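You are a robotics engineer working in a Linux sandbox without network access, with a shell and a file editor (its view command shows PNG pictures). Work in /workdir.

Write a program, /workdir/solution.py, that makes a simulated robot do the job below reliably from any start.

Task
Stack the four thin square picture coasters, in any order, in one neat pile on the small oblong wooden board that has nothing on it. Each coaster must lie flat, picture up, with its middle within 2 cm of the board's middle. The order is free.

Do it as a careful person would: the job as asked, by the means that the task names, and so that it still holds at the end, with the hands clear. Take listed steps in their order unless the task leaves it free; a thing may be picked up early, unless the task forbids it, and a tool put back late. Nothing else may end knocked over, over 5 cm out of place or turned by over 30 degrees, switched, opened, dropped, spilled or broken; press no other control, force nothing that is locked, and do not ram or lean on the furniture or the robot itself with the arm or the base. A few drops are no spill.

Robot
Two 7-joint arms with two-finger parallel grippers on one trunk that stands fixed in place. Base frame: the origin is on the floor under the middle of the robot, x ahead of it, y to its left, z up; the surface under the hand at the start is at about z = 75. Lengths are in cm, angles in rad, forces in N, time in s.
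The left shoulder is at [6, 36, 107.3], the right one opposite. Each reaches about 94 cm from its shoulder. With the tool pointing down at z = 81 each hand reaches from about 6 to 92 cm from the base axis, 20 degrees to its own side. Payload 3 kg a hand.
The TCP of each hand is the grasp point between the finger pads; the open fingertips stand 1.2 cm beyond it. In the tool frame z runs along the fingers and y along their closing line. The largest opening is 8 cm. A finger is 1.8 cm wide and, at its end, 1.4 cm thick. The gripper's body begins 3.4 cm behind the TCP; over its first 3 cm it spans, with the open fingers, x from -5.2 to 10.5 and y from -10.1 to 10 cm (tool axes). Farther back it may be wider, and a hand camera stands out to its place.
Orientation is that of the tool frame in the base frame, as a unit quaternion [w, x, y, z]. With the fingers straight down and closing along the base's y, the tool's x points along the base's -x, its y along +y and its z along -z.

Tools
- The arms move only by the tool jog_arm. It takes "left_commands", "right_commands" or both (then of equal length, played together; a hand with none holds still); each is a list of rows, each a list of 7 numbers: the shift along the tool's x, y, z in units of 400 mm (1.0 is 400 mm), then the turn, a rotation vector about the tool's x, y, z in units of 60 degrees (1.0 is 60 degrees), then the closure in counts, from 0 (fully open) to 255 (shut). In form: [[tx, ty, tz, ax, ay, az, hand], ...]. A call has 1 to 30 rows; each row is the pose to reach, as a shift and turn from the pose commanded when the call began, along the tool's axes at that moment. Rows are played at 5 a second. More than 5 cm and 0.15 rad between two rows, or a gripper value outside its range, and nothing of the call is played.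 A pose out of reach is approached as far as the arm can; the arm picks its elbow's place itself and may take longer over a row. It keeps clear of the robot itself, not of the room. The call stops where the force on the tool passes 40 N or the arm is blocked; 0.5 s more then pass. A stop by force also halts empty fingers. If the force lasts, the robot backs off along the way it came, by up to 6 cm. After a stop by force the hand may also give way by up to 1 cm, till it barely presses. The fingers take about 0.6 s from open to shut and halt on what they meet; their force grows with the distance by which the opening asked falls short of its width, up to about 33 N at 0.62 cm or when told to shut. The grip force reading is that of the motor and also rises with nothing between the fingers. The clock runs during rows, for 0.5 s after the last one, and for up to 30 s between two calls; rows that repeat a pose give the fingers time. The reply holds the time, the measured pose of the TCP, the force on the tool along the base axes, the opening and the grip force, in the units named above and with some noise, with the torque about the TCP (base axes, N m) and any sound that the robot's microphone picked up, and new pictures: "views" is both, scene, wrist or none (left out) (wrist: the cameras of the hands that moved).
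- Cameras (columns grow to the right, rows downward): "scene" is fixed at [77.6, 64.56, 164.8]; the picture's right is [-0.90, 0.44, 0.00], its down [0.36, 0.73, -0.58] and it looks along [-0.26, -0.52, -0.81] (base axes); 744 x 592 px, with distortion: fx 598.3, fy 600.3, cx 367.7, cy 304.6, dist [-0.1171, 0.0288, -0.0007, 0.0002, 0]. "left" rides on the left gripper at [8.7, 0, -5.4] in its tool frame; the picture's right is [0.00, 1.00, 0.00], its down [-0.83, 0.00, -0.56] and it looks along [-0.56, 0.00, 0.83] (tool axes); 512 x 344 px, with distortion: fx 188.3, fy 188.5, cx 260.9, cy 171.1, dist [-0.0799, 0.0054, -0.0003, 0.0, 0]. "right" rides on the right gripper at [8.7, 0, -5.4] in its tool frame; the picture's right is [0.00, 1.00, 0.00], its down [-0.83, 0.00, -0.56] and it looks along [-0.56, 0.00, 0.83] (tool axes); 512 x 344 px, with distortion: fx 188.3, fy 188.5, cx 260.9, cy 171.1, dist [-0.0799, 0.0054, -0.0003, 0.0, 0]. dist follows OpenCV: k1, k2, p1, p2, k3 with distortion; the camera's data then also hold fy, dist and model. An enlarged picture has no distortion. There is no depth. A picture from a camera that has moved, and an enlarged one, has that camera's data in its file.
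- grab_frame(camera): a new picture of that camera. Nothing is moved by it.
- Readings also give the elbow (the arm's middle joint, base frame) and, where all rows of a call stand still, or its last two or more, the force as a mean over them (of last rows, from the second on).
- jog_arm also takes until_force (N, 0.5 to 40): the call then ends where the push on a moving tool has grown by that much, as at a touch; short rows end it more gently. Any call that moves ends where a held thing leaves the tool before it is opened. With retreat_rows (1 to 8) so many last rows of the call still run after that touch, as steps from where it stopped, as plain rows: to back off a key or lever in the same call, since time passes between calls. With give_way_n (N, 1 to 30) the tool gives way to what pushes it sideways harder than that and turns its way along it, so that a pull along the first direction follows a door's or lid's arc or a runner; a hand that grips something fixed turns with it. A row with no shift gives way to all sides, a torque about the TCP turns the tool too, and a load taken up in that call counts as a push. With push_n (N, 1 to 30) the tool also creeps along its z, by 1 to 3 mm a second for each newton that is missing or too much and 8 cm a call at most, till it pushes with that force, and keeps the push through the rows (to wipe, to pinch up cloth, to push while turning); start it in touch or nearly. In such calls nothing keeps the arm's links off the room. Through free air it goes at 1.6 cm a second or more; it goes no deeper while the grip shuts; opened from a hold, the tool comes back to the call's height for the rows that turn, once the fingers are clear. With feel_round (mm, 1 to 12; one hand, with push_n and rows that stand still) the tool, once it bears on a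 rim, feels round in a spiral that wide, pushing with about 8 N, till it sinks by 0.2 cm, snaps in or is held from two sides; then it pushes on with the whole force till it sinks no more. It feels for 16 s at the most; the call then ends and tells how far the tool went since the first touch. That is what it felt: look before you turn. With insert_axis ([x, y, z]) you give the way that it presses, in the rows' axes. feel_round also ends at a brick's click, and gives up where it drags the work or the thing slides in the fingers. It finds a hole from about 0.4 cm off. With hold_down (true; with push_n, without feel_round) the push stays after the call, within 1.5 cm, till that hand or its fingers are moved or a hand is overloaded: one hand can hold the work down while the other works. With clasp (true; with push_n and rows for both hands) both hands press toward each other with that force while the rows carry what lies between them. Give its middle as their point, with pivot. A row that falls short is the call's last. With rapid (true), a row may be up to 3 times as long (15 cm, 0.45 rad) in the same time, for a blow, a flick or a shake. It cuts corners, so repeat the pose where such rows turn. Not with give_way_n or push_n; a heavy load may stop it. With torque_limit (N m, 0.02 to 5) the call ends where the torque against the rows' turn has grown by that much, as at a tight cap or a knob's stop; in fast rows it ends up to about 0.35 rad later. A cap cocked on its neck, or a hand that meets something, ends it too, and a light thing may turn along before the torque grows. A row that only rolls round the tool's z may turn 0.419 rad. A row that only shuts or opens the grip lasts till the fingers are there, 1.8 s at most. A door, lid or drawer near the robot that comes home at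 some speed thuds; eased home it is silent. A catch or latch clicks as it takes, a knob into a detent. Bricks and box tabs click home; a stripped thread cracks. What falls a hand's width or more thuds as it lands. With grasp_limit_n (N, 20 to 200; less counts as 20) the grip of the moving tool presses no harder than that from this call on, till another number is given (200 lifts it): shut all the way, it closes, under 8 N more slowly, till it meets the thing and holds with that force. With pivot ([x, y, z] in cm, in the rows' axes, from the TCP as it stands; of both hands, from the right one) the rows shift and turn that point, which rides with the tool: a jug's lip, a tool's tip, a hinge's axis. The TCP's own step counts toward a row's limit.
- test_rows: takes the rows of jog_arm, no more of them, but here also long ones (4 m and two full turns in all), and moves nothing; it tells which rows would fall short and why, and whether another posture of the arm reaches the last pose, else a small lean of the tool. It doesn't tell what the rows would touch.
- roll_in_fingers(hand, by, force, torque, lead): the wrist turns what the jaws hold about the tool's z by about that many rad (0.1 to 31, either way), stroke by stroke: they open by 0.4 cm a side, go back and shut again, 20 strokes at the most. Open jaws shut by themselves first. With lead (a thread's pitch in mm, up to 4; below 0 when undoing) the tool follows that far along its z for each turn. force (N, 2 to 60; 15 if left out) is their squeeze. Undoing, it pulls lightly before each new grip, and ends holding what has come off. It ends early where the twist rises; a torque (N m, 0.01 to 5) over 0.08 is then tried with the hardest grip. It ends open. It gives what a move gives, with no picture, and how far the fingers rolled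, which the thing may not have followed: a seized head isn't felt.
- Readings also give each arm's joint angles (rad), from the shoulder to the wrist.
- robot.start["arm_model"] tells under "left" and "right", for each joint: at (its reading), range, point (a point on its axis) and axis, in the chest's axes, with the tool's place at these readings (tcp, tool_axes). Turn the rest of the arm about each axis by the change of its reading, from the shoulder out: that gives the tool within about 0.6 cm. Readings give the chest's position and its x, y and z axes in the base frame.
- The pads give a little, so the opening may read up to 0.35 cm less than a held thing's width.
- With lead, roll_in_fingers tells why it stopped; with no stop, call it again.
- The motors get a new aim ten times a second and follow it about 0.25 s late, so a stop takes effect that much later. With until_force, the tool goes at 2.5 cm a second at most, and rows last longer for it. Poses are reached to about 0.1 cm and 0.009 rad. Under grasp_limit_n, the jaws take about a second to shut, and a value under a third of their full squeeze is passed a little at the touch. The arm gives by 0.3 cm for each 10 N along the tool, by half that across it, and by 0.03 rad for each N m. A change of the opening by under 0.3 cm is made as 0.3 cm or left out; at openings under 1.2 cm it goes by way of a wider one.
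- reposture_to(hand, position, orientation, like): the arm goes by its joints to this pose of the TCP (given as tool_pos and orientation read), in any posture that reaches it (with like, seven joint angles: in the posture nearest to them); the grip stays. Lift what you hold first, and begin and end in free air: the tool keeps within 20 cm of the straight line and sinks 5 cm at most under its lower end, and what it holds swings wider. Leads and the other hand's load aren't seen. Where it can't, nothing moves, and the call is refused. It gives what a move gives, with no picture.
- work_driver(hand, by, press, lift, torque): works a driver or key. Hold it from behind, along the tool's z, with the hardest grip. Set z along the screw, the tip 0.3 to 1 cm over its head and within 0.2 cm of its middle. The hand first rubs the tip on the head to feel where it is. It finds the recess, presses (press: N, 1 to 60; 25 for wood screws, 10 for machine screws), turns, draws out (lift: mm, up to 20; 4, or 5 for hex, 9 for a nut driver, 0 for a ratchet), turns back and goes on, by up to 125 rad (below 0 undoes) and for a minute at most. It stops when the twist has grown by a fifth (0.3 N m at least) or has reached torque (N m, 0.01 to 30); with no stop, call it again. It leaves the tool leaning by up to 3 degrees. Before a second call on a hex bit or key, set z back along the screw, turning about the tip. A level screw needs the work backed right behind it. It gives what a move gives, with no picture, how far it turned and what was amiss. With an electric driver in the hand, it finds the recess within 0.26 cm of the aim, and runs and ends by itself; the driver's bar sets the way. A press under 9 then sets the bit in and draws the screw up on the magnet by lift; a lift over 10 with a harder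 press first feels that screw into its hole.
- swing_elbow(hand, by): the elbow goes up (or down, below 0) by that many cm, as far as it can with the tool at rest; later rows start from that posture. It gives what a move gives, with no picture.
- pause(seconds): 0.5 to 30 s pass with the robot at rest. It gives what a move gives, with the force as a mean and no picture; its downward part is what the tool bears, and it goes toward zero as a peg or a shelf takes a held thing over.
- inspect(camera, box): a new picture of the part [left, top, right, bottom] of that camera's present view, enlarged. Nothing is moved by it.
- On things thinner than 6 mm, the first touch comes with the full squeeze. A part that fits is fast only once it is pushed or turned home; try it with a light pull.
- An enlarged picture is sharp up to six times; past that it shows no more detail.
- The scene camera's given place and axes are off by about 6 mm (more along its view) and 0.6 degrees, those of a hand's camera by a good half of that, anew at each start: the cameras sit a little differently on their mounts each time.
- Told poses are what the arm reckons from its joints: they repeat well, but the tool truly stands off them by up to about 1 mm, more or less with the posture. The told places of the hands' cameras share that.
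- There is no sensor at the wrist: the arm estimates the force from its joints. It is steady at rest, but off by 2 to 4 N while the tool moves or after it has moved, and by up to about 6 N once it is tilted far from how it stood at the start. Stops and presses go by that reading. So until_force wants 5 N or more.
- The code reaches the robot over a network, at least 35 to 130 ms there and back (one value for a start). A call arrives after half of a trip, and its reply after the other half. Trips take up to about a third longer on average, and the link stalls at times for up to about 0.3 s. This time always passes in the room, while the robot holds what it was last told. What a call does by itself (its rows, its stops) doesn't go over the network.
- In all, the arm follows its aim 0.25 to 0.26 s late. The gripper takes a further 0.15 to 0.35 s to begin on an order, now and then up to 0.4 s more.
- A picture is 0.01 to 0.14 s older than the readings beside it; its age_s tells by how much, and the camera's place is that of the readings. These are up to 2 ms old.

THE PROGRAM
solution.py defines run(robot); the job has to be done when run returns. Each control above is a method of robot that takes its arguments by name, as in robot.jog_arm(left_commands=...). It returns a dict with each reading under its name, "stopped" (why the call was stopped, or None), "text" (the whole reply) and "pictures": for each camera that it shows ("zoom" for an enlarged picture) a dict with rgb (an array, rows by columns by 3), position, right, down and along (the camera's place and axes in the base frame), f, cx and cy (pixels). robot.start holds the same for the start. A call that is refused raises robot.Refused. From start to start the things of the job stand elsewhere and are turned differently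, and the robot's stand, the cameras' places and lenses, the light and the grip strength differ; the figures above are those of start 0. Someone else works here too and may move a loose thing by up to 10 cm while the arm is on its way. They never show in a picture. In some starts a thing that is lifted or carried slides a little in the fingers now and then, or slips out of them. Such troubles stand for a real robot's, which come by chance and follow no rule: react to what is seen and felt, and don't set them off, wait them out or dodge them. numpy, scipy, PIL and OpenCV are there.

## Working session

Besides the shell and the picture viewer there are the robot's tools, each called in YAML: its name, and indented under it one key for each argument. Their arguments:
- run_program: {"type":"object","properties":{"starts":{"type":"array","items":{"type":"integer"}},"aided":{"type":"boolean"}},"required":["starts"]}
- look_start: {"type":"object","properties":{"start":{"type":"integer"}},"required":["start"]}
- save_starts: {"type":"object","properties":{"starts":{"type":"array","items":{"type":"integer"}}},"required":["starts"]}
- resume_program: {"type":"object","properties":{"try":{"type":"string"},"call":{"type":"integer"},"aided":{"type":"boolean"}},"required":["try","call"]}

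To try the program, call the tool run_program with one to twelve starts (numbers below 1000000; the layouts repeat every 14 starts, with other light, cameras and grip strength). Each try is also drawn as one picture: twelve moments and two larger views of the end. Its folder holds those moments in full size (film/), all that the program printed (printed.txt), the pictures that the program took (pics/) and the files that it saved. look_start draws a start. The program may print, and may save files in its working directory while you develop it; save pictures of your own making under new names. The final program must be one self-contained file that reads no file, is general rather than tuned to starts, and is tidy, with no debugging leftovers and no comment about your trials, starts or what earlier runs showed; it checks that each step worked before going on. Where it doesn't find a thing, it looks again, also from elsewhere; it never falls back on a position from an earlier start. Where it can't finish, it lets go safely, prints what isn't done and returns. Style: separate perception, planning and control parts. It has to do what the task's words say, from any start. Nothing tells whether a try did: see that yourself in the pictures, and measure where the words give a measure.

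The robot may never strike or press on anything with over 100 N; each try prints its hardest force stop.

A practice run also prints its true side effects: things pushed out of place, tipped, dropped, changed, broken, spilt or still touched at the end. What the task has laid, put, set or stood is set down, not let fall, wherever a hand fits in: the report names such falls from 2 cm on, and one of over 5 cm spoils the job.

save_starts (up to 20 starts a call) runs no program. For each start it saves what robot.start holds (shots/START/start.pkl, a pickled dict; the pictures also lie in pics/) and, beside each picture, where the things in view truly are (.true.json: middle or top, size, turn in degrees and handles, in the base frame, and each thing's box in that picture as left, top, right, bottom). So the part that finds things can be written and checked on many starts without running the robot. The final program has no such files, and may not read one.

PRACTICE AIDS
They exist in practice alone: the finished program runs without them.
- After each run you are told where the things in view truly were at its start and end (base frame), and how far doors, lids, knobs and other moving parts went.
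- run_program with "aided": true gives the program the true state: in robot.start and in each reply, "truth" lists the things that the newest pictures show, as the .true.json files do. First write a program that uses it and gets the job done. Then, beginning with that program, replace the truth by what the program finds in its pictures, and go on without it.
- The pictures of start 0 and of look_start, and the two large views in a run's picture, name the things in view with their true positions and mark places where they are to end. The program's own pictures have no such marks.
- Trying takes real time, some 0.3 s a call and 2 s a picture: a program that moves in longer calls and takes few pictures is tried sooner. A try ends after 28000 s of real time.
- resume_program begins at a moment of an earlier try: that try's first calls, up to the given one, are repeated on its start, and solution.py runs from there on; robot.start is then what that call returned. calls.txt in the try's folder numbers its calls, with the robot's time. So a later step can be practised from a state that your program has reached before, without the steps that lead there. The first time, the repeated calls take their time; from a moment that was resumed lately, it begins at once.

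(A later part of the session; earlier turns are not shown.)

run_program:
  starts: [5,19,6,20,11,13,9,23,22,36,1,15]
  aided: true

```text
start 5: the program ran to its end; ended at 38 s after 16 calls; force stops 0; side effects: none; picture: runs/006_start5/film.png
truly, at the start (base frame, cm): coaster middle [63.4, -27.3, 75.2], turned 159.0 degrees; fruit board middle [59.4, -1.4, 75.6], turned 16.0 degrees; coaster middle [52.3, 18.4, 75.2], turned -8.0 degrees; coaster middle [86.8, -17.6, 75.2], turned 77.0 degrees; coaster middle [87.4, 6.3, 75.2], turned 118.0 degrees; table sponge middle [78.5, -32.0, 76.7]; lid middle [92.0, -29.0, 84.9], turned -100.0 degrees
truly, at the end (base frame, cm): coaster middle [63.4, -27.3, 75.2], turned 159.0 degrees; fruit board middle [59.4, -1.4, 75.6], turned 16.0 degrees; coaster middle [52.3, 18.4, 75.2], turned -8.0 degrees; coaster middle [86.8, -17.6, 75.2], turned 77.0 degrees; coaster middle [77.3, 9.9, 75.2], turned 118.0 degrees; table sponge middle [78.5, -32.0, 76.7]; lid middle [92.0, -29.0, 84.9], turned -100.0 degrees; damson jam jar middle [92.0, -29.0, 80.1], turned -100.0 degrees
above      t=9.7 l p=[87.47  6.25 77.87] err=[ 0.02 -0.03  0.04] rerr=[ 0.06  0.36 -0.24] F=[0.8 0.3 1.4] w=3.99 gf=0.1 stop=None
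stretch 70.06519364671463 [0.237, 1.321, 0.178, 0.93, -0.339, 0.304, -2.972] ([87.4, 6.3, 75.2], 118.0, 0)
DRAG (4, 35, 0, 0.25, 0.3) moved [-2.4  0.9] 0.0 F [ 3.2 -2.5  5.8] err [ 0.03 -0.11  0.23] None
above      t=16.4 l p=[85.42  8.24 78.04] err=[-0.03 -0.05  0.03] rerr=[-0.04  0.27 -0.23] F=[ 1.  -1.7  1. ] w=0.0 gf=21.7 stop=None
stretch 67.56778454478405 [0.323, 1.182, -0.014, 1.168, -0.426, 0.194, -2.822] ([84.9, 7.2, 75.2], 118.0, 0)
DRAG (0, 35, 8, 0.25, 0.3) moved [-2.2  0.8] 0.0 F [ 2.4 -3.   4.9] err [ 0.03 -0.11  0.22] None
above      t=23.2 l p=[82.99  7.8  77.8 ] err=[ 0.   -0.09  0.  ] rerr=[ 0.3  -0.16 -0.05] F=[ 1.9 -1.9  0.9] w=3.99 gf=0.1 stop=None
stretch 66.99702139990004 [0.225, 1.129, 0.164, 1.216, -0.316, 0.379, -2.962] ([82.6, 8.0, 75.2], 118.0, 0)
DRAG (4, 25, 0, 0.25, 0.15) moved [-2.7  1. ] 0.0 F [ 3.7 -2.5  4.7] err [ 0.1  -0.07  0.24] None
above      t=31.3 l p=[80.14  8.84 77.81] err=[-0.05 -0.05  0.01] rerr=[ 0.19 -0.14 -0.06] F=[ 0.4 -1.2  0.9] w=3.99 gf=0.0 stop=None
stretch 64.1056161316172 [0.211, 1.028, 0.154, 1.415, -0.347, 0.281, -2.92] ([79.8, 9.1, 75.2], 118.0, 0)
DRAG (4, 25, 0, 0.45, 0.4) moved [-2.4  0.8] 0.0 F [ 5.2 -2.7  7.5] err [ 0.21 -0.17  0.45] None
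k 1

start 19: the program ran to its end; ended at 37 s after 16 calls; force stops 0; side effects: none; picture: runs/006_start19/film.png
truly, at the start (base frame, cm): coaster middle [63.4, -27.3, 75.2], turned 159.0 degrees; fruit board middle [59.4, -1.4, 75.6], turned 16.0 degrees; coaster middle [52.3, 18.4, 75.2], turned -8.0 degrees; coaster middle [86.8, -17.6, 75.2], turned 77.0 degrees; coaster middle [87.4, 6.3, 75.2], turned 118.0 degrees; table sponge middle [78.5, -32.0, 76.7]; orange middle [88.3, 52.1, 79.2], turned 134.0 degrees
truly, at the end (base frame, cm): coaster middle [63.4, -27.3, 75.2], turned 159.0 degrees; fruit board middle [59.4, -1.4, 75.6], turned 16.0 degrees; coaster middle [52.3, 18.4, 75.2], turned -8.0 degrees; coaster middle [86.8, -17.6, 75.2], turned 77.0 degrees; coaster middle [77.8, 9.6, 75.2], turned 118.0 degrees; table sponge middle [78.5, -32.0, 76.7]; lid middle [92.0, -29.0, 84.9], turned -100.0 degrees; damson jam jar middle [92.0, -29.0, 80.1], turned -100.0 degrees
above      t=10.0 l p=[87.4   6.24 77.81] err=[-0.05 -0.04 -0.02] rerr=[0.06 0.14 0.02] F=[2.6 1.1 0.1] w=4.0 gf=0.0 stop=None
stretch 70.06519364671463 [0.23, 1.319, 0.188, 0.937, -0.38, 0.298, -2.941] ([87.4, 6.3, 75.2], 118.0, 0)
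DRAG (4, 35, 0, 0.25, 0.3) moved [-2.1  0.8] 0.0 F [4.8 1.2 3.2] err [ 0.12 -0.01  0.25] None
above      t=16.6 l p=[85.75  8.18 78.05] err=[ 0.   -0.01  0.04] rerr=[-0.26  0.04 -0.08] F=[1.3 1.4 1. ] w=0.0 gf=17.4 stop=None
stretch 67.87223717114688 [0.309, 1.196, 0.005, 1.14, -0.468, 0.206, -2.796] ([85.2, 7.1, 75.2], 118.0, 0)
DRAG (0, 35, 8, 0.25, 0.3) moved [-2.3  0.8] 0.0 F [ 3.7 -0.1  3.9] err [ 0.06 -0.05  0.24] None
above      t=22.9 l p=[83.22  7.71 77.87] err=[ 0.03 -0.08  0.07] rerr=[-0.1   0.14 -0.14] F=[ 0.1  3.1 -1. ] w=4.0 gf=0.0 stop=None
stretch 67.21336916506134 [0.201, 1.141, 0.199, 1.196, -0.356, 0.396, -2.95] ([82.8, 7.9, 75.2], 118.0, 0)
DRAG (4, 25, 0, 0.25, 0.15) moved [-2.6  0.9] 0.0 F [ 4.  -0.3  3.8] err [ 0.04 -0.08  0.27] None
above      t=30.8 l p=[80.55  8.67 77.88] err=[ 0.06 -0.02  0.08] rerr=[ 0.01  0.12 -0.05] F=[-0.1  2.7 -0.2] w=4.0 gf=0.2 stop=None
stretch 64.44605683032836 [0.188, 1.044, 0.183, 1.386, -0.387, 0.304, -2.902] ([80.1, 8.9, 75.2], 118.0, 0)
DRAG (4, 25, 0, 0.45, 0.4) moved [-2.2  0.7] 0.0 F [6.1 1.6 5.1] err [ 0.23 -0.1   0.46] None
k 1

start 6: the program ran to its end; ended at 36 s after 16 calls; force stops 0; side effects: none; picture: runs/006_start6/film.png
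truly, at the start (base frame, cm): coaster middle [46.8, -29.7, 75.2], turned -28.0 degrees; fruit board middle [51.9, 1.9, 75.6], turned 178.0 degrees; coaster middle [51.8, 40.8, 75.2], turned 166.0 degrees; coaster middle [63.4, -41.2, 75.2], turned -100.0 degrees; coaster middle [88.0, 20.3, 75.2], turned 135.0 degrees; table sponge middle [73.5, -42.0, 76.7]; lid middle [87.0, -39.0, 84.9], turned -100.0 degrees; damson jam jar middle [87.0, -39.0, 80.1], turned -100.0 degrees
truly, at the end (base frame, cm): coaster middle [46.8, -29.7, 75.2], turned -28.0 degrees; fruit board middle [51.9, 1.9, 75.6], turned 178.0 degrees; coaster middle [51.8, 40.8, 75.2], turned 166.0 degrees; coaster middle [63.4, -41.2, 75.2], turned -100.0 degrees; coaster middle [77.4, 22.2, 75.2], turned 134.0 degrees; orange middle [83.3, 42.1, 79.2], turned 134.0 degrees; apple middle [77.2, 49.5, 78.9], turned 132.0 degrees; speckled bowl middle [83.2, 47.5, 79.1], turned 90.0 degrees; clementine middle [87.9, 47.0, 78.2], turned 129.0 degrees; table sponge middle [73.5, -42.0, 76.7]; lid middle [87.0, -39.0, 84.9], turned -100.0 degrees; lemon middle [87.8, 53.6, 78.5], turned 124.0 degrees; damson jam jar middle [87.0, -39.0, 80.1], turned -100.0 degrees
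above      t=9.0 l p=[88.02 20.3  77.87] err=[-0.03  0.01  0.04] rerr=[0.06 0.16 0.02] F=[-0.8 -0.5  2.8] w=4.02 gf=0.1 stop=None
stretch 67.02119217978391 [0.124, 1.166, 0.072, 1.223, -0.218, 0.148, -2.993] ([88.0, 20.3, 75.2], 135.0, 0)
DRAG (4, 35, 0, 0.25, 0.3) moved [-2.5  0.5] 0.0 F [ 0.8 -0.8  5.4] err [ 0.1  -0.04  0.24] None
above      t=15.6 l p=[85.79 21.9  78.01] err=[ 0.02 -0.05  0.  ] rerr=[ 0.13 -0.03 -0.01] F=[ 0.4 -0.7  2.1] w=0.0 gf=28.4 stop=None
stretch 64.54395869449316 [0.276, 1.084, -0.152, 1.393, -0.215, 0.063, -2.922] ([85.4, 20.8, 75.2], 135.0, 0)
DRAG (0, 35, 8, 0.25, 0.3) moved [-2.3  0.3] 0.0 F [ 1.4 -0.6  5.7] err [ 0.14 -0.05  0.22] None
above      t=21.7 l p=[83.42 21.06 77.75] err=[ 0.02  0.02 -0.05] rerr=[ 0.2  -0.08 -0.06] F=[ 0.  -0.5  1.5] w=4.02 gf=0.0 stop=None
stretch 63.958645138381705 [0.126, 1.018, 0.068, 1.428, -0.168, 0.264, -3.033] ([83.0, 21.2, 75.2], 135.0, 0)
DRAG (4, 25, 0, 0.25, 0.15) moved [-2.8  0.4] 0.0 F [1.3 0.1 5.1] err [ 0.17 -0.08  0.24] None
above      t=29.6 l p=[80.56 21.52 77.79] err=[ 0.06 -0.02 -0.01] rerr=[ 0.09 -0.07 -0.04] F=[-0.3 -0.6  2.3] w=4.02 gf=0.1 stop=None
stretch 61.105487557994806 [0.119, 0.937, 0.066, 1.587, -0.194, 0.185, -3.004] ([80.1, 21.7, 75.2], 135.0, 0)
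DRAG (4, 25, 0, 0.45, 0.4) moved [-2.6  0.4] -1.0 F [ 2.6 -1.4  7.9] err [ 0.2  -0.06  0.44] None
k 0

start 20: the program ran to its end; ended at 39 s after 16 calls; force stops 0; side effects: none; picture: runs/006_start20/film.png
truly, at the start (base frame, cm): coaster middle [46.8, -29.7, 75.2], turned -28.0 degrees; fruit board middle [51.9, 1.9, 75.6], turned 178.0 degrees; coaster middle [51.8, 40.8, 75.2], turned 166.0 degrees; coaster middle [63.4, -41.2, 75.2], turned -100.0 degrees; coaster middle [88.0, 20.3, 75.2], turned 135.0 degrees; apple middle [77.2, 49.5, 78.9], turned 132.0 degrees; orange middle [83.3, 42.1, 79.2], turned 134.0 degrees; speckled bowl middle [83.2, 47.5, 79.1], turned 90.0 degrees; table sponge middle [73.5, -42.0, 76.7]; clementine middle [87.9, 47.0, 78.2], turned 129.0 degrees; lemon middle [87.8, 53.6, 78.5], turned 124.0 degrees
truly, at the end (base frame, cm): coaster middle [46.8, -29.7, 75.2], turned -28.0 degrees; fruit board middle [51.9, 1.9, 75.6], turned 178.0 degrees; coaster middle [51.8, 40.8, 75.2], turned 166.0 degrees; coaster middle [63.4, -41.2, 75.2], turned -100.0 degrees; coaster middle [77.8, 22.1, 75.2], turned 135.0 degrees; orange middle [83.3, 42.1, 79.2], turned 134.0 degrees; apple middle [77.2, 49.5, 78.9], turned 132.0 degrees; speckled bowl middle [83.2, 47.5, 79.1], turned 90.0 degrees; clementine middle [87.9, 47.0, 78.2], turned 129.0 degrees; lemon middle [87.8, 53.6, 78.5], turned 124.0 degrees; table sponge middle [73.5, -42.0, 76.7]
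above      t=10.9 l p=[88.07 20.3  77.85] err=[0.02 0.01 0.02] rerr=[ 0.24  0.25 -0.16] F=[-1.1 -0.3  0.7] w=4.0 gf=0.1 stop=None
stretch 67.02119217978391 [0.087, 1.171, 0.112, 1.215, -0.333, 0.161, -2.923] ([88.0, 20.3, 75.2], 135.0, 0)
DRAG (4, 35, 0, 0.25, 0.3) moved [-2.2  0.4] 0.0 F [ 1.5 -0.9  5. ] err [ 0.07 -0.08  0.2 ] None
above      t=17.5 l p=[86.07 21.83 77.99] err=[ 0.   -0.02 -0.02] rerr=[-0.12 -0.01  0.06] F=[-0.6 -1.9  2.1] w=0.0 gf=24.9 stop=None
stretch 64.84473315015872 [0.218, 1.089, -0.098, 1.361, -0.393, 0.084, -2.791] ([85.7, 20.7, 75.2], 135.0, 0)
DRAG (0, 35, 8, 0.25, 0.3) moved [-2.4  0.4] 0.0 F [ 1.3 -0.7  5.2] err [ 0.08 -0.09  0.18] None
above      t=24.4 l p=[83.61 21.03 77.83] err=[ 0.01 -0.01  0.03] rerr=[-0.16 -0.04 -0.05] F=[-0.4 -0.7  0.9] w=4.0 gf=0.1 stop=None
stretch 64.14936634004738 [0.061, 1.028, 0.141, 1.414, -0.309, 0.279, -2.946] ([83.3, 21.1, 75.2], 135.0, 0)
DRAG (4, 25, 0, 0.25, 0.15) moved [-2.8  0.5] 0.0 F [ 2.1 -0.7  4.7] err [ 0.07 -0.07  0.21] None
above      t=32.5 l p=[80.77 21.49 77.79] err=[-0.03 -0.05 -0.01] rerr=[-0.13 -0.04 -0.14] F=[-0.5 -1.5  0.8] w=4.0 gf=0.0 stop=None
stretch 61.39072563927979 [0.058, 0.949, 0.127, 1.569, -0.339, 0.201, -2.906] ([80.4, 21.6, 75.2], 135.0, 0)
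DRAG (4, 25, 0, 0.45, 0.4) moved [-2.5  0.5] 0.0 F [ 2.3 -1.7  6.1] err [ 0.11 -0.06  0.42] None
k 0

start 11: the program ran to its end; ended at 37 s after 16 calls; force stops 0; side effects: bowl orange was pushed out of place; picture: runs/006_start11/film.png
truly, at the start (base frame, cm): coaster middle [53.9, -9.7, 75.2], turned -170.0 degrees; fruit board middle [59.1, 11.3, 75.6], turned -56.0 degrees; coaster middle [46.0, 43.4, 75.2], turned -13.0 degrees; coaster middle [68.7, -9.0, 75.2], turned -85.0 degrees; coaster middle [91.3, 29.1, 75.2], turned 29.0 degrees; table sponge middle [73.5, -32.0, 76.7]; apple middle [77.2, 59.5, 78.9], turned 132.0 degrees
truly, at the end (base frame, cm): coaster middle [53.9, -9.7, 75.2], turned -170.0 degrees; fruit board middle [59.1, 11.3, 75.6], turned -56.0 degrees; coaster middle [46.0, 43.4, 75.2], turned -13.0 degrees; coaster middle [68.7, -9.0, 75.2], turned -85.0 degrees; coaster middle [84.6, 37.2, 75.2], turned 28.0 degrees; orange middle [81.8, 59.2, 79.3], turned 134.0 degrees; speckled bowl middle [81.9, 62.3, 79.1], turned 92.0 degrees; clementine middle [87.3, 62.7, 78.2], turned 137.0 degrees; apple middle [75.8, 64.0, 78.9], turned 133.0 degrees; lemon middle [86.3, 68.6, 78.5], turned 126.0 degrees; table sponge middle [73.5, -32.0, 76.7]
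above      t=9.4 l p=[91.34 29.15 77.75] err=[-0.01  0.05 -0.08] rerr=[-0.08 -0.05 -0.09] F=[ 0.2 -1.3  0.2] w=3.99 gf=0.0 stop=None
stretch 69.03278832193357 [0.019, 1.253, 0.082, 1.056, -0.188, 0.225, -3.032] ([93.2, 34.7, 75.2], 28.0, 0)
DRAG (4, 35, 0, 0.25, 0.3) moved [-1.3  2.7] 0.0 F [0.  0.5 1.4] err [-0.02  0.04 -0.05] None
above      t=15.8 l p=[91.94 38.53 78.02] err=[ 0.01 -0.05  0.01] rerr=[-0.    0.28  0.05] F=[ 0.2 -2.3 -0.6] w=0.0 gf=33.8 stop=None
stretch 69.32741835284239 [0.023, 1.264, -0.094, 1.021, -0.188, 0.257, -2.979] ([91.9, 37.4, 75.2], 28.0, 0)
DRAG (0, 35, 8, 0.25, 0.3) moved [-1.7 -0.1] 0.0 F [ 3.5 -3.2  2.7] err [ 0.15 -0.19  0.22] None
above      t=22.2 l p=[90.55 37.36 77.78] err=[ 0.04  0.06 -0.02] rerr=[0.03 0.04 0.06] F=[-0.9 -1.  -0.3] w=3.99 gf=0.1 stop=None
stretch 69.49120608432241 [-0.075, 1.236, 0.093, 1.002, -0.152, 0.475, -3.07] ([90.2, 37.3, 75.2], 28.0, 0)
DRAG (4, 25, 0, 0.25, 0.15) moved [-2.9 -0.1] 0.0 F [ 0.1 -1.5  4.5] err [ 0.09 -0.02  0.2 ] None
above      t=30.2 l p=[87.59 37.17 77.86] err=[-0.02 -0.03  0.06] rerr=[ 0.05  0.04 -0.01] F=[-2.1 -1.   1.1] w=3.99 gf=0.1 stop=None
stretch 66.66389156354296 [-0.066, 1.103, 0.065, 1.255, -0.133, 0.351, -3.063] ([87.2, 37.2, 75.2], 28.0, 0)
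DRAG (4, 25, 0, 0.45, 0.4) moved [-2.6  0. ] 0.0 F [ 2.3 -0.2  5.2] err [ 0.12 -0.07  0.42] None
k 0

start 13: the program ran to its end; ended at 37 s after 16 calls; force stops 1, the hardest at 40 N; side effects: none; picture: runs/006_start13/film.png
truly, at the start (base frame, cm): coaster middle [65.5, -42.0, 75.2], turned 69.0 degrees; fruit board middle [71.2, 12.0, 75.6], turned 180.0 degrees; coaster middle [52.2, 48.0, 75.2], turned -120.0 degrees; coaster middle [63.2, -28.6, 75.2], turned 99.0 degrees; coaster middle [89.3, 33.0, 75.2], turned -96.0 degrees; table sponge middle [78.5, -32.0, 76.7]; lid middle [92.0, -29.0, 84.9], turned -100.0 degrees; damson jam jar middle [92.0, -29.0, 80.1], turned -100.0 degrees; cream jug middle [82.6, -52.2, 81.0], turned 150.0 degrees; shell dish middle [94.0, -41.0, 76.5], turned 90.0 degrees
truly, at the end (base frame, cm): coaster middle [65.5, -42.0, 75.2], turned 69.0 degrees; fruit board middle [71.2, 12.0, 75.6], turned 180.0 degrees; coaster middle [63.2, -28.6, 75.2], turned 99.0 degrees; coaster middle [79.1, 33.4, 75.2], turned -97.0 degrees; orange middle [88.7, 52.7, 79.2], turned 135.0 degrees; table sponge middle [78.5, -32.0, 76.7]; apple middle [82.3, 59.9, 78.9], turned 133.0 degrees; speckled bowl middle [88.4, 58.2, 79.1], turned 92.0 degrees; clementine middle [93.1, 57.6, 78.2], turned 130.0 degrees; lid middle [92.0, -29.0, 84.9], turned -100.0 degrees; damson jam jar middle [92.0, -29.0, 80.1], turned -100.0 degrees; lemon middle [92.9, 64.4, 78.5], turned 125.0 degrees; cream jug middle [82.6, -52.2, 81.0], turned 150.0 degrees; shell dish middle [94.0, -41.0, 76.5], turned 90.0 degrees
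above      t=9.0 l p=[88.76 32.71 78.88] err=[0. 0. 0.] rerr=[0. 0. 0.] F=[ 0.5 -0.2  2.5] w=4.0 gf=0.0 stop=stopped in row 3 (left hand): the force on the tool passed its limit at 40 N (the readings are from after the stop); the commanded pose is now the measured one
stretch 66.89092897785805 [-0.024, 1.115, 0.063, 1.288, -0.227, 0.141, -2.981] ([89.3, 33.0, 75.2], -96.0, 0)
   NOTE ['stops so far: 1, the hardest at 40 N']
DRAG (4, 35, 0, 0.25, 0.3) moved [-2.4  0.2] -1.0 F [4.2 1.3 4.2] err [0.08 0.05 0.23] None
   NOTE ['stops so far: 1, the hardest at 40 N']
   NOTE ['stops so far: 1, the hardest at 40 N']
above      t=15.6 l p=[87.03 34.25 78.  ] err=[ 0.04 -0.13 -0.01] rerr=[-0.08 -0.02  0.51] F=[-1.8 -3.5 -3.1] w=0.0 gf=21.9 stop=None
stretch 64.55201818546061 [0.11, 1.082, -0.145, 1.388, -0.279, 0.068, -2.857] ([86.8, 33.2, 75.2], -97.0, 0)
   NOTE ['stops so far: 1, the hardest at 40 N']
DRAG (0, 35, 8, 0.25, 0.3) moved [-2.3  0.1] 0.0 F [4.2 1.3 4. ] err [0.03 0.08 0.21] None
   NOTE ['stops so far: 1, the hardest at 40 N']
   NOTE ['stops so far: 1, the hardest at 40 N']
above      t=22.5 l p=[84.83 33.31 77.85] err=[0.02 0.02 0.05] rerr=[0.04 0.29 0.22] F=[-0.8  1.8  1.3] w=4.0 gf=0.1 stop=None
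stretch 63.977934996390445 [-0.049, 1.018, 0.091, 1.424, -0.211, 0.276, -3.0] ([84.4, 33.3, 75.2], -97.0, 0)
   NOTE ['stops so far: 1, the hardest at 40 N']
DRAG (4, 25, 0, 0.25, 0.15) moved [-2.8  0. ] 0.0 F [1.8 0.7 4.7] err [ 0.07 -0.02  0.22] None
   NOTE ['stops so far: 1, the hardest at 40 N']
   NOTE ['stops so far: 1, the hardest at 40 N']
above      t=30.7 l p=[81.97 33.24 77.82] err=[ 0.06 -0.05  0.02] rerr=[0.13 0.29 0.43] F=[-0.3  1.3  1.9] w=4.0 gf=0.0 stop=None
stretch 61.167276696015854 [-0.051, 0.941, 0.08, 1.58, -0.239, 0.197, -2.965] ([81.6, 33.3, 75.2], -97.0, 0)
   NOTE ['stops so far: 1, the hardest at 40 N']
DRAG (4, 25, 0, 0.45, 0.4) moved [-2.4  0.1] 0.0 F [ 4.5 -0.4  6.5] err [ 0.16 -0.04  0.42] None
   NOTE ['stops so far: 1, the hardest at 40 N']
   NOTE ['stops so far: 1, the hardest at 40 N']
k 1

start 9: the program ran to its end; ended at 24 s after 10 calls; force stops 0; side effects: none; picture: runs/006_start9/film.png
truly, at the start (base frame, cm): coaster middle [83.6, -28.1, 75.2], turned -79.0 degrees; fruit board middle [84.9, 0.3, 75.6], turned 15.0 degrees; coaster middle [48.2, 22.3, 75.2], turned -31.0 degrees; coaster middle [60.7, -43.5, 75.2], turned 29.0 degrees; coaster middle [64.1, -1.7, 75.2], turned 6.0 degrees; table sponge middle [73.5, -42.0, 76.7]; lid middle [87.0, -39.0, 84.9], turned -100.0 degrees; damson jam jar middle [87.0, -39.0, 80.1], turned -100.0 degrees; orange middle [83.3, 42.1, 79.2], turned 134.0 degrees; cream jug middle [77.6, -62.2, 81.0], turned 150.0 degrees; apple middle [77.2, 49.5, 78.9], turned 132.0 degrees; speckled bowl middle [83.2, 47.5, 79.1], turned 90.0 degrees; shell dish middle [89.0, -51.0, 76.5], turned 90.0 degrees; clementine middle [87.9, 47.0, 78.2], turned 129.0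 degrees; lemon middle [87.8, 53.6, 78.5], turned 124.0 degrees
truly, at the end (base frame, cm): coaster middle [83.6, -28.1, 75.2], turned -79.0 degrees; fruit board middle [84.9, 0.3, 75.6], turned 15.0 degrees; coaster middle [48.2, 22.3, 75.2], turned -31.0 degrees; coaster middle [60.7, -43.5, 75.2], turned 29.0 degrees; coaster middle [57.0, -4.2, 75.2], turned 7.0 degrees; lid middle [87.0, -39.0, 84.9], turned -100.0 degrees; damson jam jar middle [87.0, -39.0, 80.1], turned -100.0 degrees; table sponge middle [73.5, -42.0, 76.7]; orange middle [83.3, 42.1, 79.2], turned 134.0 degrees; walnut middle [101.2, -37.6, 76.3], turned -17.0 degrees; walnut middle [102.6, -43.0, 76.3], turned -67.0 degrees; speckled bowl middle [83.2, 47.5, 79.1], turned 90.0 degrees; shell dish middle [89.0, -51.0, 76.5], turned 90.0 degrees; walnut middle [100.3, -48.0, 76.3], turned -117.0 degrees
stretch [np.float64(68.50676327032069), np.float64(70.13108052959561)]
([63.1, -2.2, 75.3], 6.0, 0)
every row is in reach
touch      t=8.1 l p=[59.08  4.1  76.53] err=[-0.   -0.04  0.13] rerr=[-0.03  0.17 -0.01] F=[0.5 0.2 3.2] w=0.0 gf=20.1 stop=None
touch      t=8.1 r p=[60.56 -9.25 77.02] err=[ 0.07 -0.01  0.62] rerr=[-0.05  0.1  -0.08] F=[-3.3 -3.1 11.6] w=0.0 gf=31.2 stop=None
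squeeze    t=10.6 l p=[59.23  2.64 76.64] err=[-0.01 -0.01 -0.01] rerr=[0.12 0.34 0.01] F=[ 0.5  0.4 -0.4] w=0.0 gf=19.6 stop=None
squeeze    t=10.6 r p=[60.48 -7.96 77.03] err=[ 0.15 -0.21  0.38] rerr=[-0.13  0.01 -0.09] F=[ 1.3 -4.8  8.8] w=0.0 gf=30.8 stop=None
lift       t=12.4 l p=[59.22  2.69 79.05] err=[-0.02  0.04  0.  ] rerr=[0.12 0.34 0.01] F=[-0.5 -0.9 -0.8] w=0.0 gf=19.8 stop=None
lift       t=12.4 r p=[60.33 -7.78 79.07] err=[-0.   -0.03  0.02] rerr=[ 0.11  0.1  -0.06] F=[ 0.7  0.  -2. ] w=0.0 gf=31.3 stop=None
([57.0, -4.2, 75.2], 7.0, 0)
carry      t=19.8 l p=[80.32  4.47 79.06] err=[-0.01 -0.02  0.01] rerr=[ 0.25 -0.08  0.07] F=[-1.1  0.1 -0.7] w=0.0 gf=19.6 stop=None
carry      t=19.8 r p=[83.04 -5.68 79.07] err=[ 0.01 -0.07  0.02] rerr=[ 0.27  0.04 -0.19] F=[ 1.4 -1.  -1.2] w=0.0 gf=31.0 stop=None
([57.0, -4.2, 75.2], 7.0, 0) [-0.019, 1.3, 0.794, 1.037, -1.098, 0.948, -0.449] [0.234, 1.223, 0.248, 0.934, -0.269, 0.761, -1.358]
set        t=21.4 l p=[80.31  4.5  77.91] err=[-0.02  0.01  0.01] rerr=[ 0.25 -0.08  0.07] F=[-0.1  0.8 -0.8] w=0.0 gf=19.5 stop=None
set        t=21.4 r p=[83.07 -5.68 77.94] err=[ 0.04 -0.07  0.04] rerr=[ 0.27  0.04 -0.19] F=[ 1.  -0.1 -1.2] w=0.0 gf=30.7 stop=None
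PLACED ([57.0, -4.2, 75.2], 7.0, 0) [84.9  0.3] 15.0
k 1

start 23: the program ran to its end; ended at 23 s after 10 calls; force stops 0; side effects: none; picture: runs/006_start23/film.png
truly, at the start (base frame, cm): coaster middle [83.6, -28.1, 75.2], turned -79.0 degrees; fruit board middle [84.9, 0.3, 75.6], turned 15.0 degrees; coaster middle [48.2, 22.3, 75.2], turned -31.0 degrees; coaster middle [60.7, -43.5, 75.2], turned 29.0 degrees; coaster middle [64.1, -1.7, 75.2], turned 6.0 degrees; orange middle [83.4, 42.1, 79.2], turned 134.0 degrees; apple middle [77.2, 49.4, 78.9], turned 132.0 degrees; speckled bowl middle [83.2, 47.5, 79.1], turned 90.0 degrees
truly, at the end (base frame, cm): coaster middle [83.6, -28.1, 75.2], turned -79.0 degrees; fruit board middle [84.9, 0.3, 75.6], turned 15.0 degrees; coaster middle [48.2, 22.3, 75.2], turned -31.0 degrees; coaster middle [60.7, -43.5, 75.2], turned 29.0 degrees; coaster middle [84.9, 0.3, 76.4], turned 14.0 degrees; lid middle [87.0, -39.0, 84.9], turned -100.0 degrees; damson jam jar middle [87.0, -39.0, 80.1], turned -100.0 degrees; orange middle [83.4, 42.1, 79.2], turned 134.0 degrees; walnut middle [101.2, -37.7, 76.3], turned -17.0 degrees; table sponge middle [73.5, -42.0, 76.7]; speckled bowl middle [83.2, 47.5, 79.1], turned 90.0 degrees; clementine middle [87.9, 46.9, 78.2], turned 129.0 degrees; walnut middle [102.6, -43.0, 76.3], turned -67.0 degrees; apple middle [77.2, 49.4, 78.9], turned 132.0 degrees; shell dish middle [89.0, -51.0, 76.5], turned 90.0 degrees; walnut middle [100.3, -48.0, 76.3], turned -117.0 degrees
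stretch [np.float64(68.13758167190376), np.float64(69.80619966697577)]
([64.1, -1.7, 75.2], 6.0, 0)
every row is in reach
touch      t=8.9 l p=[61.35  4.78 76.67] err=[0.04 0.   0.17] rerr=[-0.05  0.08  0.05] F=[-0.4  0.8  5. ] w=0.0 gf=31.1 stop=None
touch      t=8.9 r p=[62.71 -8.61 76.66] err=[-0.01  0.    0.16] rerr=[-0.11 -0.06  0.02] F=[1.5 0.8 5. ] w=0.0 gf=31.1 stop=None
squeeze    t=11.4 l p=[61.5   3.7  76.73] err=[ 0.05  0.22 -0.02] rerr=[0.07 0.25 0.23] F=[0.5 4.9 2.4] w=0.0 gf=30.9 stop=None
squeeze    t=11.4 r p=[62.65 -7.55 76.76] err=[ 0.07 -0.23  0.01] rerr=[-0.32  0.01 -0.17] F=[ 1.4 -5.8  0. ] w=0.0 gf=30.8 stop=None
lift       t=13.2 l p=[61.49  3.7  79.06] err=[ 0.04  0.22 -0.09] rerr=[0.18 0.18 0.09] F=[ 0.   4.3 -0.1] w=0.0 gf=30.8 stop=None
lift       t=13.2 r p=[62.65 -7.56 79.09] err=[ 0.07 -0.24 -0.06] rerr=[-0.32  0.01 -0.17] F=[ 2.9 -3.6 -0.8] w=0.0 gf=31.0 stop=None
([64.1, -1.8, 77.6], 5.0, 0)
carry      t=19.4 l p=[81.51  5.22 78.98] err=[ 0.04  0.21 -0.17] rerr=[ 0.26  0.13 -0.13] F=[-1.7  4.7 -0.5] w=0.0 gf=31.3 stop=None
carry      t=19.4 r p=[84.37 -5.71 79.07] err=[ 0.09 -0.22 -0.08] rerr=[-0.36 -0.    0.08] F=[ 3.1 -6.2 -0.3] w=0.0 gf=31.2 stop=None
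([85.0, 0.2, 77.4], 14.0, 3) [0.298, 1.126, 0.162, 1.117, -0.52, 0.646, -0.579] [0.155, 1.253, 0.377, 0.953, -0.499, 0.654, -1.258]
set        t=21.0 l p=[81.52  5.25 77.95] err=[ 0.05  0.24 -0.05] rerr=[ 0.28 -0.03 -0.13] F=[-1.   4.3 -0.1] w=0.0 gf=30.8 stop=None
set        t=21.0 r p=[84.37 -5.67 77.98] err=[ 0.09 -0.18 -0.02] rerr=[-0.27 -0.07  0.09] F=[ 3.3 -4.5  1.6] w=0.0 gf=30.8 stop=None
PLACED ([84.9, 0.3, 76.4], 14.0, 0) [84.9  0.3] 15.0
k 0

start 22: the program ran to its end; ended at 22 s after 10 calls; force stops 0; side effects: none; picture: runs/006_start22/film.png
truly, at the start (base frame, cm): coaster middle [41.8, -41.6, 75.2], turned -70.0 degrees; fruit board middle [83.8, 3.8, 75.6], turned 143.0 degrees; coaster middle [45.4, 38.4, 75.2], turned -139.0 degrees; coaster middle [66.7, -14.7, 75.2], turned -22.0 degrees; coaster middle [47.9, 22.6, 75.2], turned 142.0 degrees; table sponge middle [68.5, -37.0, 76.7]; lid middle [82.0, -34.0, 84.9], turned -100.0 degrees; damson jam jar middle [82.0, -34.0, 80.1], turned -100.0 degrees; orange middle [78.3, 47.1, 79.2], turned 134.0 degrees; apple middle [72.2, 54.5, 78.9], turned 132.0 degrees; cream jug middle [72.6, -57.2, 81.0], turned 150.0 degrees; shell dish middle [84.0, -46.0, 76.5], turned 90.0 degrees; speckled bowl middle [78.2, 52.5, 79.1], turned 90.0 degrees
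truly, at the end (base frame, cm): coaster middle [41.8, -41.6, 75.2], turned -70.0 degrees; fruit board middle [83.8, 3.8, 75.6], turned 143.0 degrees; coaster middle [83.0, 3.1, 76.4], turned -37.0 degrees; damson jam jar middle [82.0, -34.0, 80.1], turned -100.0 degrees; lid middle [82.0, -34.0, 84.9], turned -100.0 degrees; orange middle [78.3, 47.1, 79.2], turned 134.0 degrees; walnut middle [96.2, -32.6, 76.3], turned -17.0 degrees; table sponge middle [68.5, -37.0, 76.7]; clementine middle [82.9, 52.0, 78.2], turned 129.0 degrees; speckled bowl middle [78.2, 52.5, 79.1], turned 90.0 degrees; walnut middle [97.6, -38.0, 76.3], turned -67.0 degrees
.76 -8.23 78.97] err=[ 0.12  0.19 -0.08] rerr=[ 0.39 -0.06  0.08] F=[ 2.   5.2 -0.4] w=0.0 gf=20.5 stop=None
lift       t=13.1 r p=[ 61.51 -18.79  78.95] err=[-0.07 -0.31 -0.1 ] rerr=[-0.11  0.28 -0.17] F=[-2.1 -3.9 -0.9] w=0.0 gf=20.4 stop=None
([66.7, -14.7, 77.6], -22.0, 0)
   NOTE ['right hand out of reach, approached as far as the arm can: row 25 (row 25: the arm would meet the other arm; short by 0.5 cm and 0.0 rad)']
RESYNC     t=20.0 l p=[83.76  9.53 78.98] err=[-0.65 -0.61 -0.07] rerr=[0.16 0.04 0.6 ] F=[-0.3 -0.1 -1.2] w=0.0 gf=20.7 stop=None
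[-0.171, 1.503, 1.105, 0.88, -1.15, 1.023, -1.59]
RESYNC     t=20.0 r p=[77.02  0.37 79.  ] err=[-0.85 -1.1  -0.05] rerr=[-0.09 -0.12  0.91] F=[-2.6 -0.4 -1.4] w=0.0 gf=20.9 stop=None
[0.513, 1.119, -0.014, 1.073, -0.264, 0.815, -0.258]
carry      t=20.0 l p=[83.76  9.53 78.98] err=[0. 0. 0.] rerr=[0. 0. 0.] F=[-0.3 -0.1 -1.2] w=0.0 gf=20.7 stop=None
carry      t=20.0 r p=[77.02  0.37 79.  ] err=[0. 0. 0.] rerr=[0. 0. 0.] F=[-2.6 -0.4 -1.4] w=0.0 gf=20.9 stop=None
([83.1, 3.0, 77.3], -37.0, 4) [-0.171, 1.503, 1.105, 0.88, -1.15, 1.023, -1.59] [0.513, 1.119, -0.014, 1.073, -0.264, 0.815, -0.258]
   NOTE ['right hand out of reach, approached as far as the arm can: row 1 (row 1: the arm would meet the other arm; short by 1.4 cm and 0.017 rad)']
RESYNC     t=20.9 l p=[84.5  10.1  78.68] err=[ 0.09 -0.04  0.78] rerr=[-0.17  0.27 -0.38] F=[-0.2 -0.5  0.2] w=0.0 gf=20.8 stop=None
[-0.141, 1.529, 1.112, 0.799, -1.129, 1.038, -1.655]
RESYNC     t=20.9 r p=[77.05  0.41 79.07] err=[-0.82 -1.06  1.17] rerr=[-0.14 -0.27  0.91] F=[-1.7  0.7 -1.1] w=0.0 gf=20.1 stop=None
[0.513, 1.119, -0.014, 1.073, -0.264, 0.813, -0.257]
set        t=20.9 l p=[84.5  10.1  78.68] err=[0. 0. 0.] rerr=[0. 0. 0.] F=[-0.2 -0.5  0.2] w=0.0 gf=20.8 stop=None
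set        t=20.9 r p=[77.05  0.41 79.07] err=[0. 0. 0.] rerr=[0. 0. 0.] F=[-1.7  0.7 -1.1] w=0.0 gf=20.1 stop=None
   NOTE ['right hand out of reach, approached as far as the arm can: row 1 (row 1: the arm would meet the other arm; short by 1.6 cm and 0.017 rad)']
RESYNC     t=21.9 l p=[84.46 10.28 77.97] err=[ 0.6   0.1  -7.58] rerr=[ 0.1  -0.55 -1.27] F=[-0.1 -0.1  0.3] w=0.0 gf=20.3 stop=None
[-0.155, 1.529, 1.098, 0.826, -1.143, 1.009, -1.632]
RESYNC     t=21.9 r p=[77.07  0.49 78.93] err=[ 2.18  2.9  -6.62] rerr=[-0.09 -0.12 -0.59] F=[-1.7  0.8 -1.6] w=0.0 gf=20.8 stop=None
[0.515, 1.126, -0.014, 1.065, -0.264, 0.817, -0.258]
PLACED ([83.0, 3.1, 76.4], -37.0, 0) [83.8  3.8] -37.0
k 1

start 36: the program ran to its end; ended at 22 s after 10 calls; force stops 0; side effects: none; picture: runs/006_start36/film.png
truly, at the start (base frame, cm): coaster middle [41.8, -41.6, 75.2], turned -70.0 degrees; fruit board middle [83.8, 3.8, 75.6], turned 143.0 degrees; coaster middle [45.4, 38.4, 75.2], turned -139.0 degrees; coaster middle [66.7, -14.7, 75.2], turned -22.0 degrees; coaster middle [47.9, 22.6, 75.2], turned 142.0 degrees; table sponge middle [68.5, -37.0, 76.7]; lid middle [82.0, -34.0, 84.9], turned -100.0 degrees; damson jam jar middle [82.0, -34.0, 80.1], turned -100.0 degrees; shell dish middle [84.0, -46.0, 76.5], turned 90.0 degrees; cream jug middle [72.6, -57.2, 81.0], turned 150.0 degrees; walnut middle [96.2, -32.6, 76.3], turned -17.0 degrees
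truly, at the end (base frame, cm): coaster middle [41.8, -41.6, 75.2], turned -70.0 degrees; fruit board middle [83.8, 3.8, 75.6], turned 143.0 degrees; coaster middle [45.4, 38.4, 75.2], turned -139.0 degrees; coaster middle [83.4, 3.5, 76.4], turned -37.0 degrees; damson jam jar middle [82.0, -34.0, 80.1], turned -100.0 degrees; lid middle [82.0, -34.0, 84.9], turned -100.0 degrees; orange middle [78.3, 47.1, 79.2], turned 134.0 degrees; walnut middle [96.2, -32.6, 76.3], turned -17.0 degrees; table sponge middle [68.5, -37.0, 76.7]; clementine middle [82.9, 52.0, 78.2], turned 129.0 degrees; speckled bowl middle [78.2, 52.5, 79.1], turned 90.0 degrees; walnut middle [97.6, -38.0, 76.3], turned -67.0 degrees
12.6 l p=[65.75 -8.21 79.07] err=[0.11 0.21 0.02] rerr=[ 0.09 -0.24  0.22] F=[ 0.4  5.1 -1.5] w=0.0 gf=15.5 stop=None
lift       t=12.6 r p=[ 61.5  -18.71  79.01] err=[-0.08 -0.23 -0.04] rerr=[-0.15  0.37 -0.34] F=[-2.8 -5.3 -1.6] w=0.0 gf=18.2 stop=None
([66.7, -14.7, 77.7], -22.0, 1)
   NOTE ['right hand out of reach, approached as far as the arm can: row 26 (row 26: the arm would meet the other arm; short by 0.5 cm and 0.0 rad)']
RESYNC     t=20.3 l p=[84.12  9.91 79.04] err=[-0.29 -0.23 -0.01] rerr=[0.09 0.23 0.26] F=[ 1.   1.8 -1.4] w=0.0 gf=15.4 stop=None
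[-0.188, 1.581, 1.26, 0.84, -1.306, 1.093, -1.599]
RESYNC     t=20.3 r p=[77.33  0.82 79.06] err=[-0.54 -0.65  0.01] rerr=[-0.33 -0.06  0.26] F=[-2.  -3.  -1.2] w=0.0 gf=17.8 stop=None
[0.513, 1.147, -0.009, 1.016, -0.265, 0.85, -0.25]
carry      t=20.3 l p=[84.12  9.91 79.04] err=[0. 0. 0.] rerr=[0. 0. 0.] F=[ 1.   1.8 -1.4] w=0.0 gf=15.4 stop=None
carry      t=20.3 r p=[77.33  0.82 79.06] err=[0. 0. 0.] rerr=[0. 0. 0.] F=[-2.  -3.  -1.2] w=0.0 gf=17.8 stop=None
([83.4, 3.4, 77.4], -36.0, 4) [-0.188, 1.581, 1.26, 0.84, -1.306, 1.093, -1.599] [0.513, 1.147, -0.009, 1.016, -0.265, 0.85, -0.25]
   NOTE ['right hand out of reach, approached as far as the arm can: row 1 (row 1: the arm would meet the other arm; short by 0.8 cm and 0.0 rad)']
RESYNC     t=21.1 l p=[84.4  10.07 78.69] err=[-0.01 -0.07  0.79] rerr=[-0.38 -0.09 -0.31] F=[ 0.1 -0.6 -1. ] w=0.0 gf=15.7 stop=None
[-0.182, 1.593, 1.262, 0.819, -1.302, 1.084, -1.623]
RESYNC     t=21.1 r p=[77.41  0.9  79.  ] err=[-0.46 -0.57  1.1 ] rerr=[-0.17 -0.11  0.28] F=[ 0.5 -1.6 -2.2] w=0.0 gf=18.3 stop=None
[0.515, 1.154, -0.007, 1.005, -0.265, 0.852, -0.25]
set        t=21.1 l p=[84.4  10.07 78.69] err=[0. 0. 0.] rerr=[0. 0. 0.] F=[ 0.1 -0.6 -1. ] w=0.0 gf=15.7 stop=None
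set        t=21.1 r p=[77.41  0.9  79.  ] err=[0. 0. 0.] rerr=[0. 0. 0.] F=[ 0.5 -1.6 -2.2] w=0.0 gf=18.3 stop=None
   NOTE ['right hand out of reach, approached as far as the arm can: row 1 (row 1: the arm would meet the other arm; short by 1.2 cm and 0.0 rad)']
RESYNC     t=21.9 l p=[84.49 10.28 77.82] err=[ 0.63  0.1  -7.73] rerr=[ 0.35 -0.02 -1.19] F=[-1.   0.   0.5] w=0.0 gf=15.5 stop=None
[-0.162, 1.604, 1.25, 0.787, -1.302, 1.082, -1.625]
RESYNC     t=21.9 r p=[77.43  0.92 79.03] err=[ 2.54  3.33 -6.52] rerr=[-0.17 -0.11 -1.22] F=[ 0.3 -1.7 -2.3] w=0.0 gf=18.0 stop=None
[0.515, 1.154, -0.007, 1.007, -0.265, 0.852, -0.25]
PLACED ([83.4, 3.5, 76.4], -37.0, 0) [83.8  3.8] -37.0
k 1

start 1: the program ran to its end; ended at 23 s after 10 calls; force stops 0; side effects: none; picture: runs/006_start1/film.png
truly, at the start (base frame, cm): coaster middle [48.0, -16.4, 75.2], turned 69.0 degrees; fruit board middle [82.4, -5.8, 75.6], turned -11.0 degrees; coaster middle [56.1, 20.5, 75.2], turned 168.0 degrees; coaster middle [80.2, -24.7, 75.2], turned -20.0 degrees; coaster middle [53.9, -1.4, 75.2], turned 86.0 degrees; table sponge middle [68.5, -47.0, 76.7]; lid middle [82.0, -44.0, 84.9], turned -100.0 degrees; damson jam jar middle [82.0, -44.0, 80.1], turned -100.0 degrees; orange middle [78.3, 37.1, 79.2], turned 134.0 degrees; apple middle [72.2, 44.5, 78.9], turned 132.0 degrees; speckled bowl middle [78.2, 42.5, 79.1], turned 90.0 degrees; clementine middle [82.9, 42.0, 78.2], turned 129.0 degrees; shell dish middle [84.0, -56.0, 76.5], turned 90.0 degrees; walnut middle [96.2, -42.6, 76.3], turned -17.0 degrees
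truly, at the end (base frame, cm): coaster middle [48.0, -16.4, 75.2], turned 69.0 degrees; fruit board middle [82.4, -5.8, 75.6], turned -11.0 degrees; coaster middle [56.1, 20.5, 75.2], turned 168.0 degrees; coaster middle [80.2, -24.7, 75.2], turned -20.0 degrees; coaster middle [82.4, -5.9, 76.4], turned 78.0 degrees; lid middle [82.0, -44.0, 84.9], turned -100.0 degrees; damson jam jar middle [82.0, -44.0, 80.1], turned -100.0 degrees; orange middle [78.3, 37.1, 79.2], turned 134.0 degrees; table sponge middle [68.5, -47.0, 76.7]; walnut middle [96.2, -42.6, 76.3], turned -17.0 degrees; clementine middle [82.9, 42.0, 78.2], turned 129.0 degrees; speckled bowl middle [78.2, 42.5, 79.1], turned 90.0 degrees; walnut middle [97.6, -48.0, 76.3], turned -67.0 degrees; apple middle [72.2, 44.5, 78.9], turned 132.0 degrees; shell dish middle [84.0, -56.0, 76.5], turned 90.0 degrees
stretch [np.float64(70.36728551653374), np.float64(64.7364183832252)]
([53.9, -1.4, 75.2], 86.0, 0)
every row is in reach
touch      t=8.0 l p=[53.31  5.3  76.66] err=[ 0.03 -0.09  0.16] rerr=[-0.05 -0.23  0.26] F=[-0.1 -1.1  3.9] w=0.0 gf=24.7 stop=None
touch      t=8.0 r p=[52.35 -8.03 76.68] err=[0.01 0.01 0.18] rerr=[ 0.17 -0.12  0.03] F=[-0.5 -1.4  5.7] w=0.0 gf=21.1 stop=None
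squeeze    t=10.7 l p=[53.22  4.23 76.79] err=[0.04 0.23 0.04] rerr=[ 0.27 -0.08  0.31] F=[-0.8  5.8  0.7] w=0.0 gf=23.6 stop=None
squeeze    t=10.7 r p=[52.44 -6.98 76.69] err=[ 0.   -0.34 -0.06] rerr=[ 0.03 -0.11 -0.16] F=[-1.  -7.3  2.6] w=0.0 gf=22.7 stop=None
lift       t=12.5 l p=[53.21  4.29 79.05] err=[ 0.03  0.29 -0.1 ] rerr=[ 0.36 -0.16  0.25] F=[-1.9  4.2 -1.8] w=0.0 gf=24.3 stop=None
lift       t=12.5 r p=[52.47 -6.93 79.06] err=[ 0.03 -0.29 -0.09] rerr=[-0.12 -0.1  -0.19] F=[-0.5 -5.9 -1.2] w=0.0 gf=22.2 stop=None
([53.9, -1.4, 77.6], 86.0, 1)
carry      t=18.8 l p=[82.4  -0.11 79.08] err=[ 0.06  0.25 -0.07] rerr=[ 0.15 -0.11 -0.05] F=[-1.9  5.5  1.1] w=0.0 gf=24.0 stop=None
carry      t=18.8 r p=[ 80.36 -11.12  79.14] err=[ 0.05 -0.29 -0.01] rerr=[-0.04 -0.01 -0.1 ] F=[-1.6 -4.6  0.8] w=0.0 gf=22.5 stop=None
([82.4, -5.8, 77.5], 79.0, 2) [0.293, 1.264, 0.283, 0.901, -0.447, 0.67, -1.115] [0.131, 1.014, 0.255, 1.353, -0.651, 0.532, -0.613]
set        t=20.4 l p=[82.48 -0.11 78.01] err=[0.14 0.25 0.01] rerr=[ 0.13 -0.27 -0.04] F=[-1.2  4.8  2.3] w=0.0 gf=24.1 stop=None
set        t=20.4 r p=[ 80.28 -11.1   77.96] err=[-0.03 -0.27 -0.04] rerr=[-0.04 -0.01 -0.1 ] F=[-2.1 -4.7  0. ] w=0.0 gf=21.9 stop=None
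PLACED ([82.4, -5.9, 76.4], 78.0, 0) [82.4 -5.8] -11.0
k 0

start 15: the program ran to its end; ended at 23 s after 10 calls; force stops 0; side effects: none; picture: runs/006_start15/film.png
truly, at the start (base frame, cm): coaster middle [48.0, -16.4, 75.2], turned 69.0 degrees; fruit board middle [82.4, -5.8, 75.6], turned -11.0 degrees; coaster middle [56.1, 20.5, 75.2], turned 168.0 degrees; coaster middle [80.2, -24.7, 75.2], turned -20.0 degrees; coaster middle [53.9, -1.4, 75.2], turned 86.0 degrees; orange middle [78.3, 37.1, 79.2], turned 134.0 degrees; apple middle [72.2, 44.5, 78.9], turned 132.0 degrees; speckled bowl middle [78.2, 42.5, 79.1], turned 90.0 degrees; table sponge middle [68.5, -47.0, 76.7]; clementine middle [82.9, 42.0, 78.2], turned 129.0 degrees; lid middle [82.0, -44.0, 84.9], turned -100.0 degrees
truly, at the end (base frame, cm): coaster middle [48.0, -16.4, 75.2], turned 69.0 degrees; fruit board middle [82.4, -5.8, 75.6], turned -11.0 degrees; coaster middle [56.1, 20.5, 75.2], turned 168.0 degrees; coaster middle [80.2, -24.7, 75.2], turned -20.0 degrees; coaster middle [82.4, -5.8, 76.4], turned 79.0 degrees; lid middle [82.0, -44.0, 84.9], turned -100.0 degrees; damson jam jar middle [82.0, -44.0, 80.1], turned -100.0 degrees; orange middle [78.3, 37.1, 79.2], turned 134.0 degrees; table sponge middle [68.5, -47.0, 76.7]; walnut middle [96.2, -42.6, 76.3], turned -17.0 degrees; speckled bowl middle [78.2, 42.5, 79.1], turned 90.0 degrees; walnut middle [97.6, -48.0, 76.3], turned -67.0 degrees; apple middle [72.2, 44.5, 78.9], turned 132.0 degrees; shell dish middle [84.0, -56.0, 76.5], turned 90.0 degrees
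stretch [np.float64(70.36728551653374), np.float64(64.7364183832252)]
([53.9, -1.4, 75.2], 86.0, 0)
every row is in reach
touch      t=8.2 l p=[53.32  5.34 76.66] err=[ 0.04 -0.05  0.16] rerr=[-0.08  0.01 -0.  ] F=[ 0.3 -0.2  6. ] w=0.0 gf=20.2 stop=None
touch      t=8.2 r p=[52.34 -8.07 76.65] err=[ 0.   -0.03  0.15] rerr=[-0.1  -0.03  0.15] F=[ 2.8 -2.6  7.5] w=0.0 gf=19.7 stop=None
squeeze    t=10.7 l p=[53.26  4.28 76.76] err=[0.08 0.28 0.01] rerr=[0.24 0.   0.06] F=[0.6 4.1 1.1] w=0.0 gf=19.5 stop=None
squeeze    t=10.7 r p=[52.43 -6.95 76.74] err=[-0.01 -0.31 -0.01] rerr=[-0.31  0.06 -0.05] F=[-1.9 -7.8  1.5] w=0.0 gf=20.2 stop=None
lift       t=12.5 l p=[53.23  4.26 79.04] err=[ 0.05  0.26 -0.11] rerr=[0.32 0.08 0.07] F=[-0.5  5.9 -0.5] w=0.0 gf=19.3 stop=None
lift       t=12.5 r p=[52.48 -6.95 79.06] err=[ 0.04 -0.31 -0.09] rerr=[-0.38  0.14 -0.07] F=[ 1.8 -9.3  1.1] w=0.0 gf=19.6 stop=None
([53.9, -1.4, 77.5], 86.0, 0)
carry      t=18.8 l p=[82.46 -0.06 79.15] err=[ 0.12  0.3  -0.  ] rerr=[0.13 0.25 0.27] F=[-0.2  4.2 -1. ] w=0.0 gf=20.0 stop=None
carry      t=18.8 r p=[ 80.33 -11.14  79.09] err=[ 0.02 -0.31 -0.06] rerr=[-0.29  0.11 -0.06] F=[ 2.3 -7.2  1.8] w=0.0 gf=19.2 stop=None
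([82.4, -5.8, 77.5], 79.0, 2) [0.284, 1.269, 0.3, 0.892, -0.464, 0.684, -1.105] [0.145, 1.011, 0.236, 1.356, -0.628, 0.529, -0.625]
set        t=20.4 l p=[82.44 -0.11 77.98] err=[ 0.1   0.25 -0.02] rerr=[0.1  0.08 0.35] F=[1.4 3.9 1.2] w=0.0 gf=19.5 stop=None
set        t=20.4 r p=[ 80.29 -11.19  77.93] err=[-0.02 -0.36 -0.07] rerr=[-0.27  0.27 -0.06] F=[-0.4 -6.9  2.4] w=0.0 gf=19.3 stop=None
PLACED ([82.4, -5.8, 76.4], 79.0, 0) [82.4 -5.8] -11.0
k 0
```

```bash
cd /workdir; ls -l --time-style=+%T runs/006*/printed.txt runs/006*/solution.py | awk '{print $6,$7}' | paste - -
```

```text
10:15:52 runs/006_start1/printed.txt	10:14:40 runs/006_start1/solution.py
10:17:27 runs/006_start11/printed.txt	10:15:53 runs/006_start11/solution.py
10:16:21 runs/006_start13/printed.txt	10:14:40 runs/006_start13/solution.py
10:18:12 runs/006_start15/printed.txt	10:17:05 runs/006_start15/solution.py
10:17:24 runs/006_start19/printed.txt	10:15:54 runs/006_start19/solution.py
10:16:21 runs/006_start20/printed.txt	10:14:41 runs/006_start20/solution.py
10:18:17 runs/006_start22/printed.txt	10:17:06 runs/006_start22/solution.py
10:15:52 runs/006_start23/printed.txt	10:14:39 runs/006_start23/solution.py
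10:18:15 runs/006_start36/printed.txt	10:17:05 runs/006_start36/solution.py
10:17:22 runs/006_start5/printed.txt	10:15:54 runs/006_start5/solution.py
10:17:20 runs/006_start6/printed.txt	10:15:52 runs/006_start6/solution.py
10:18:11 runs/006_start9/printed.txt	10:17:03 runs/006_start9/solution.py
```

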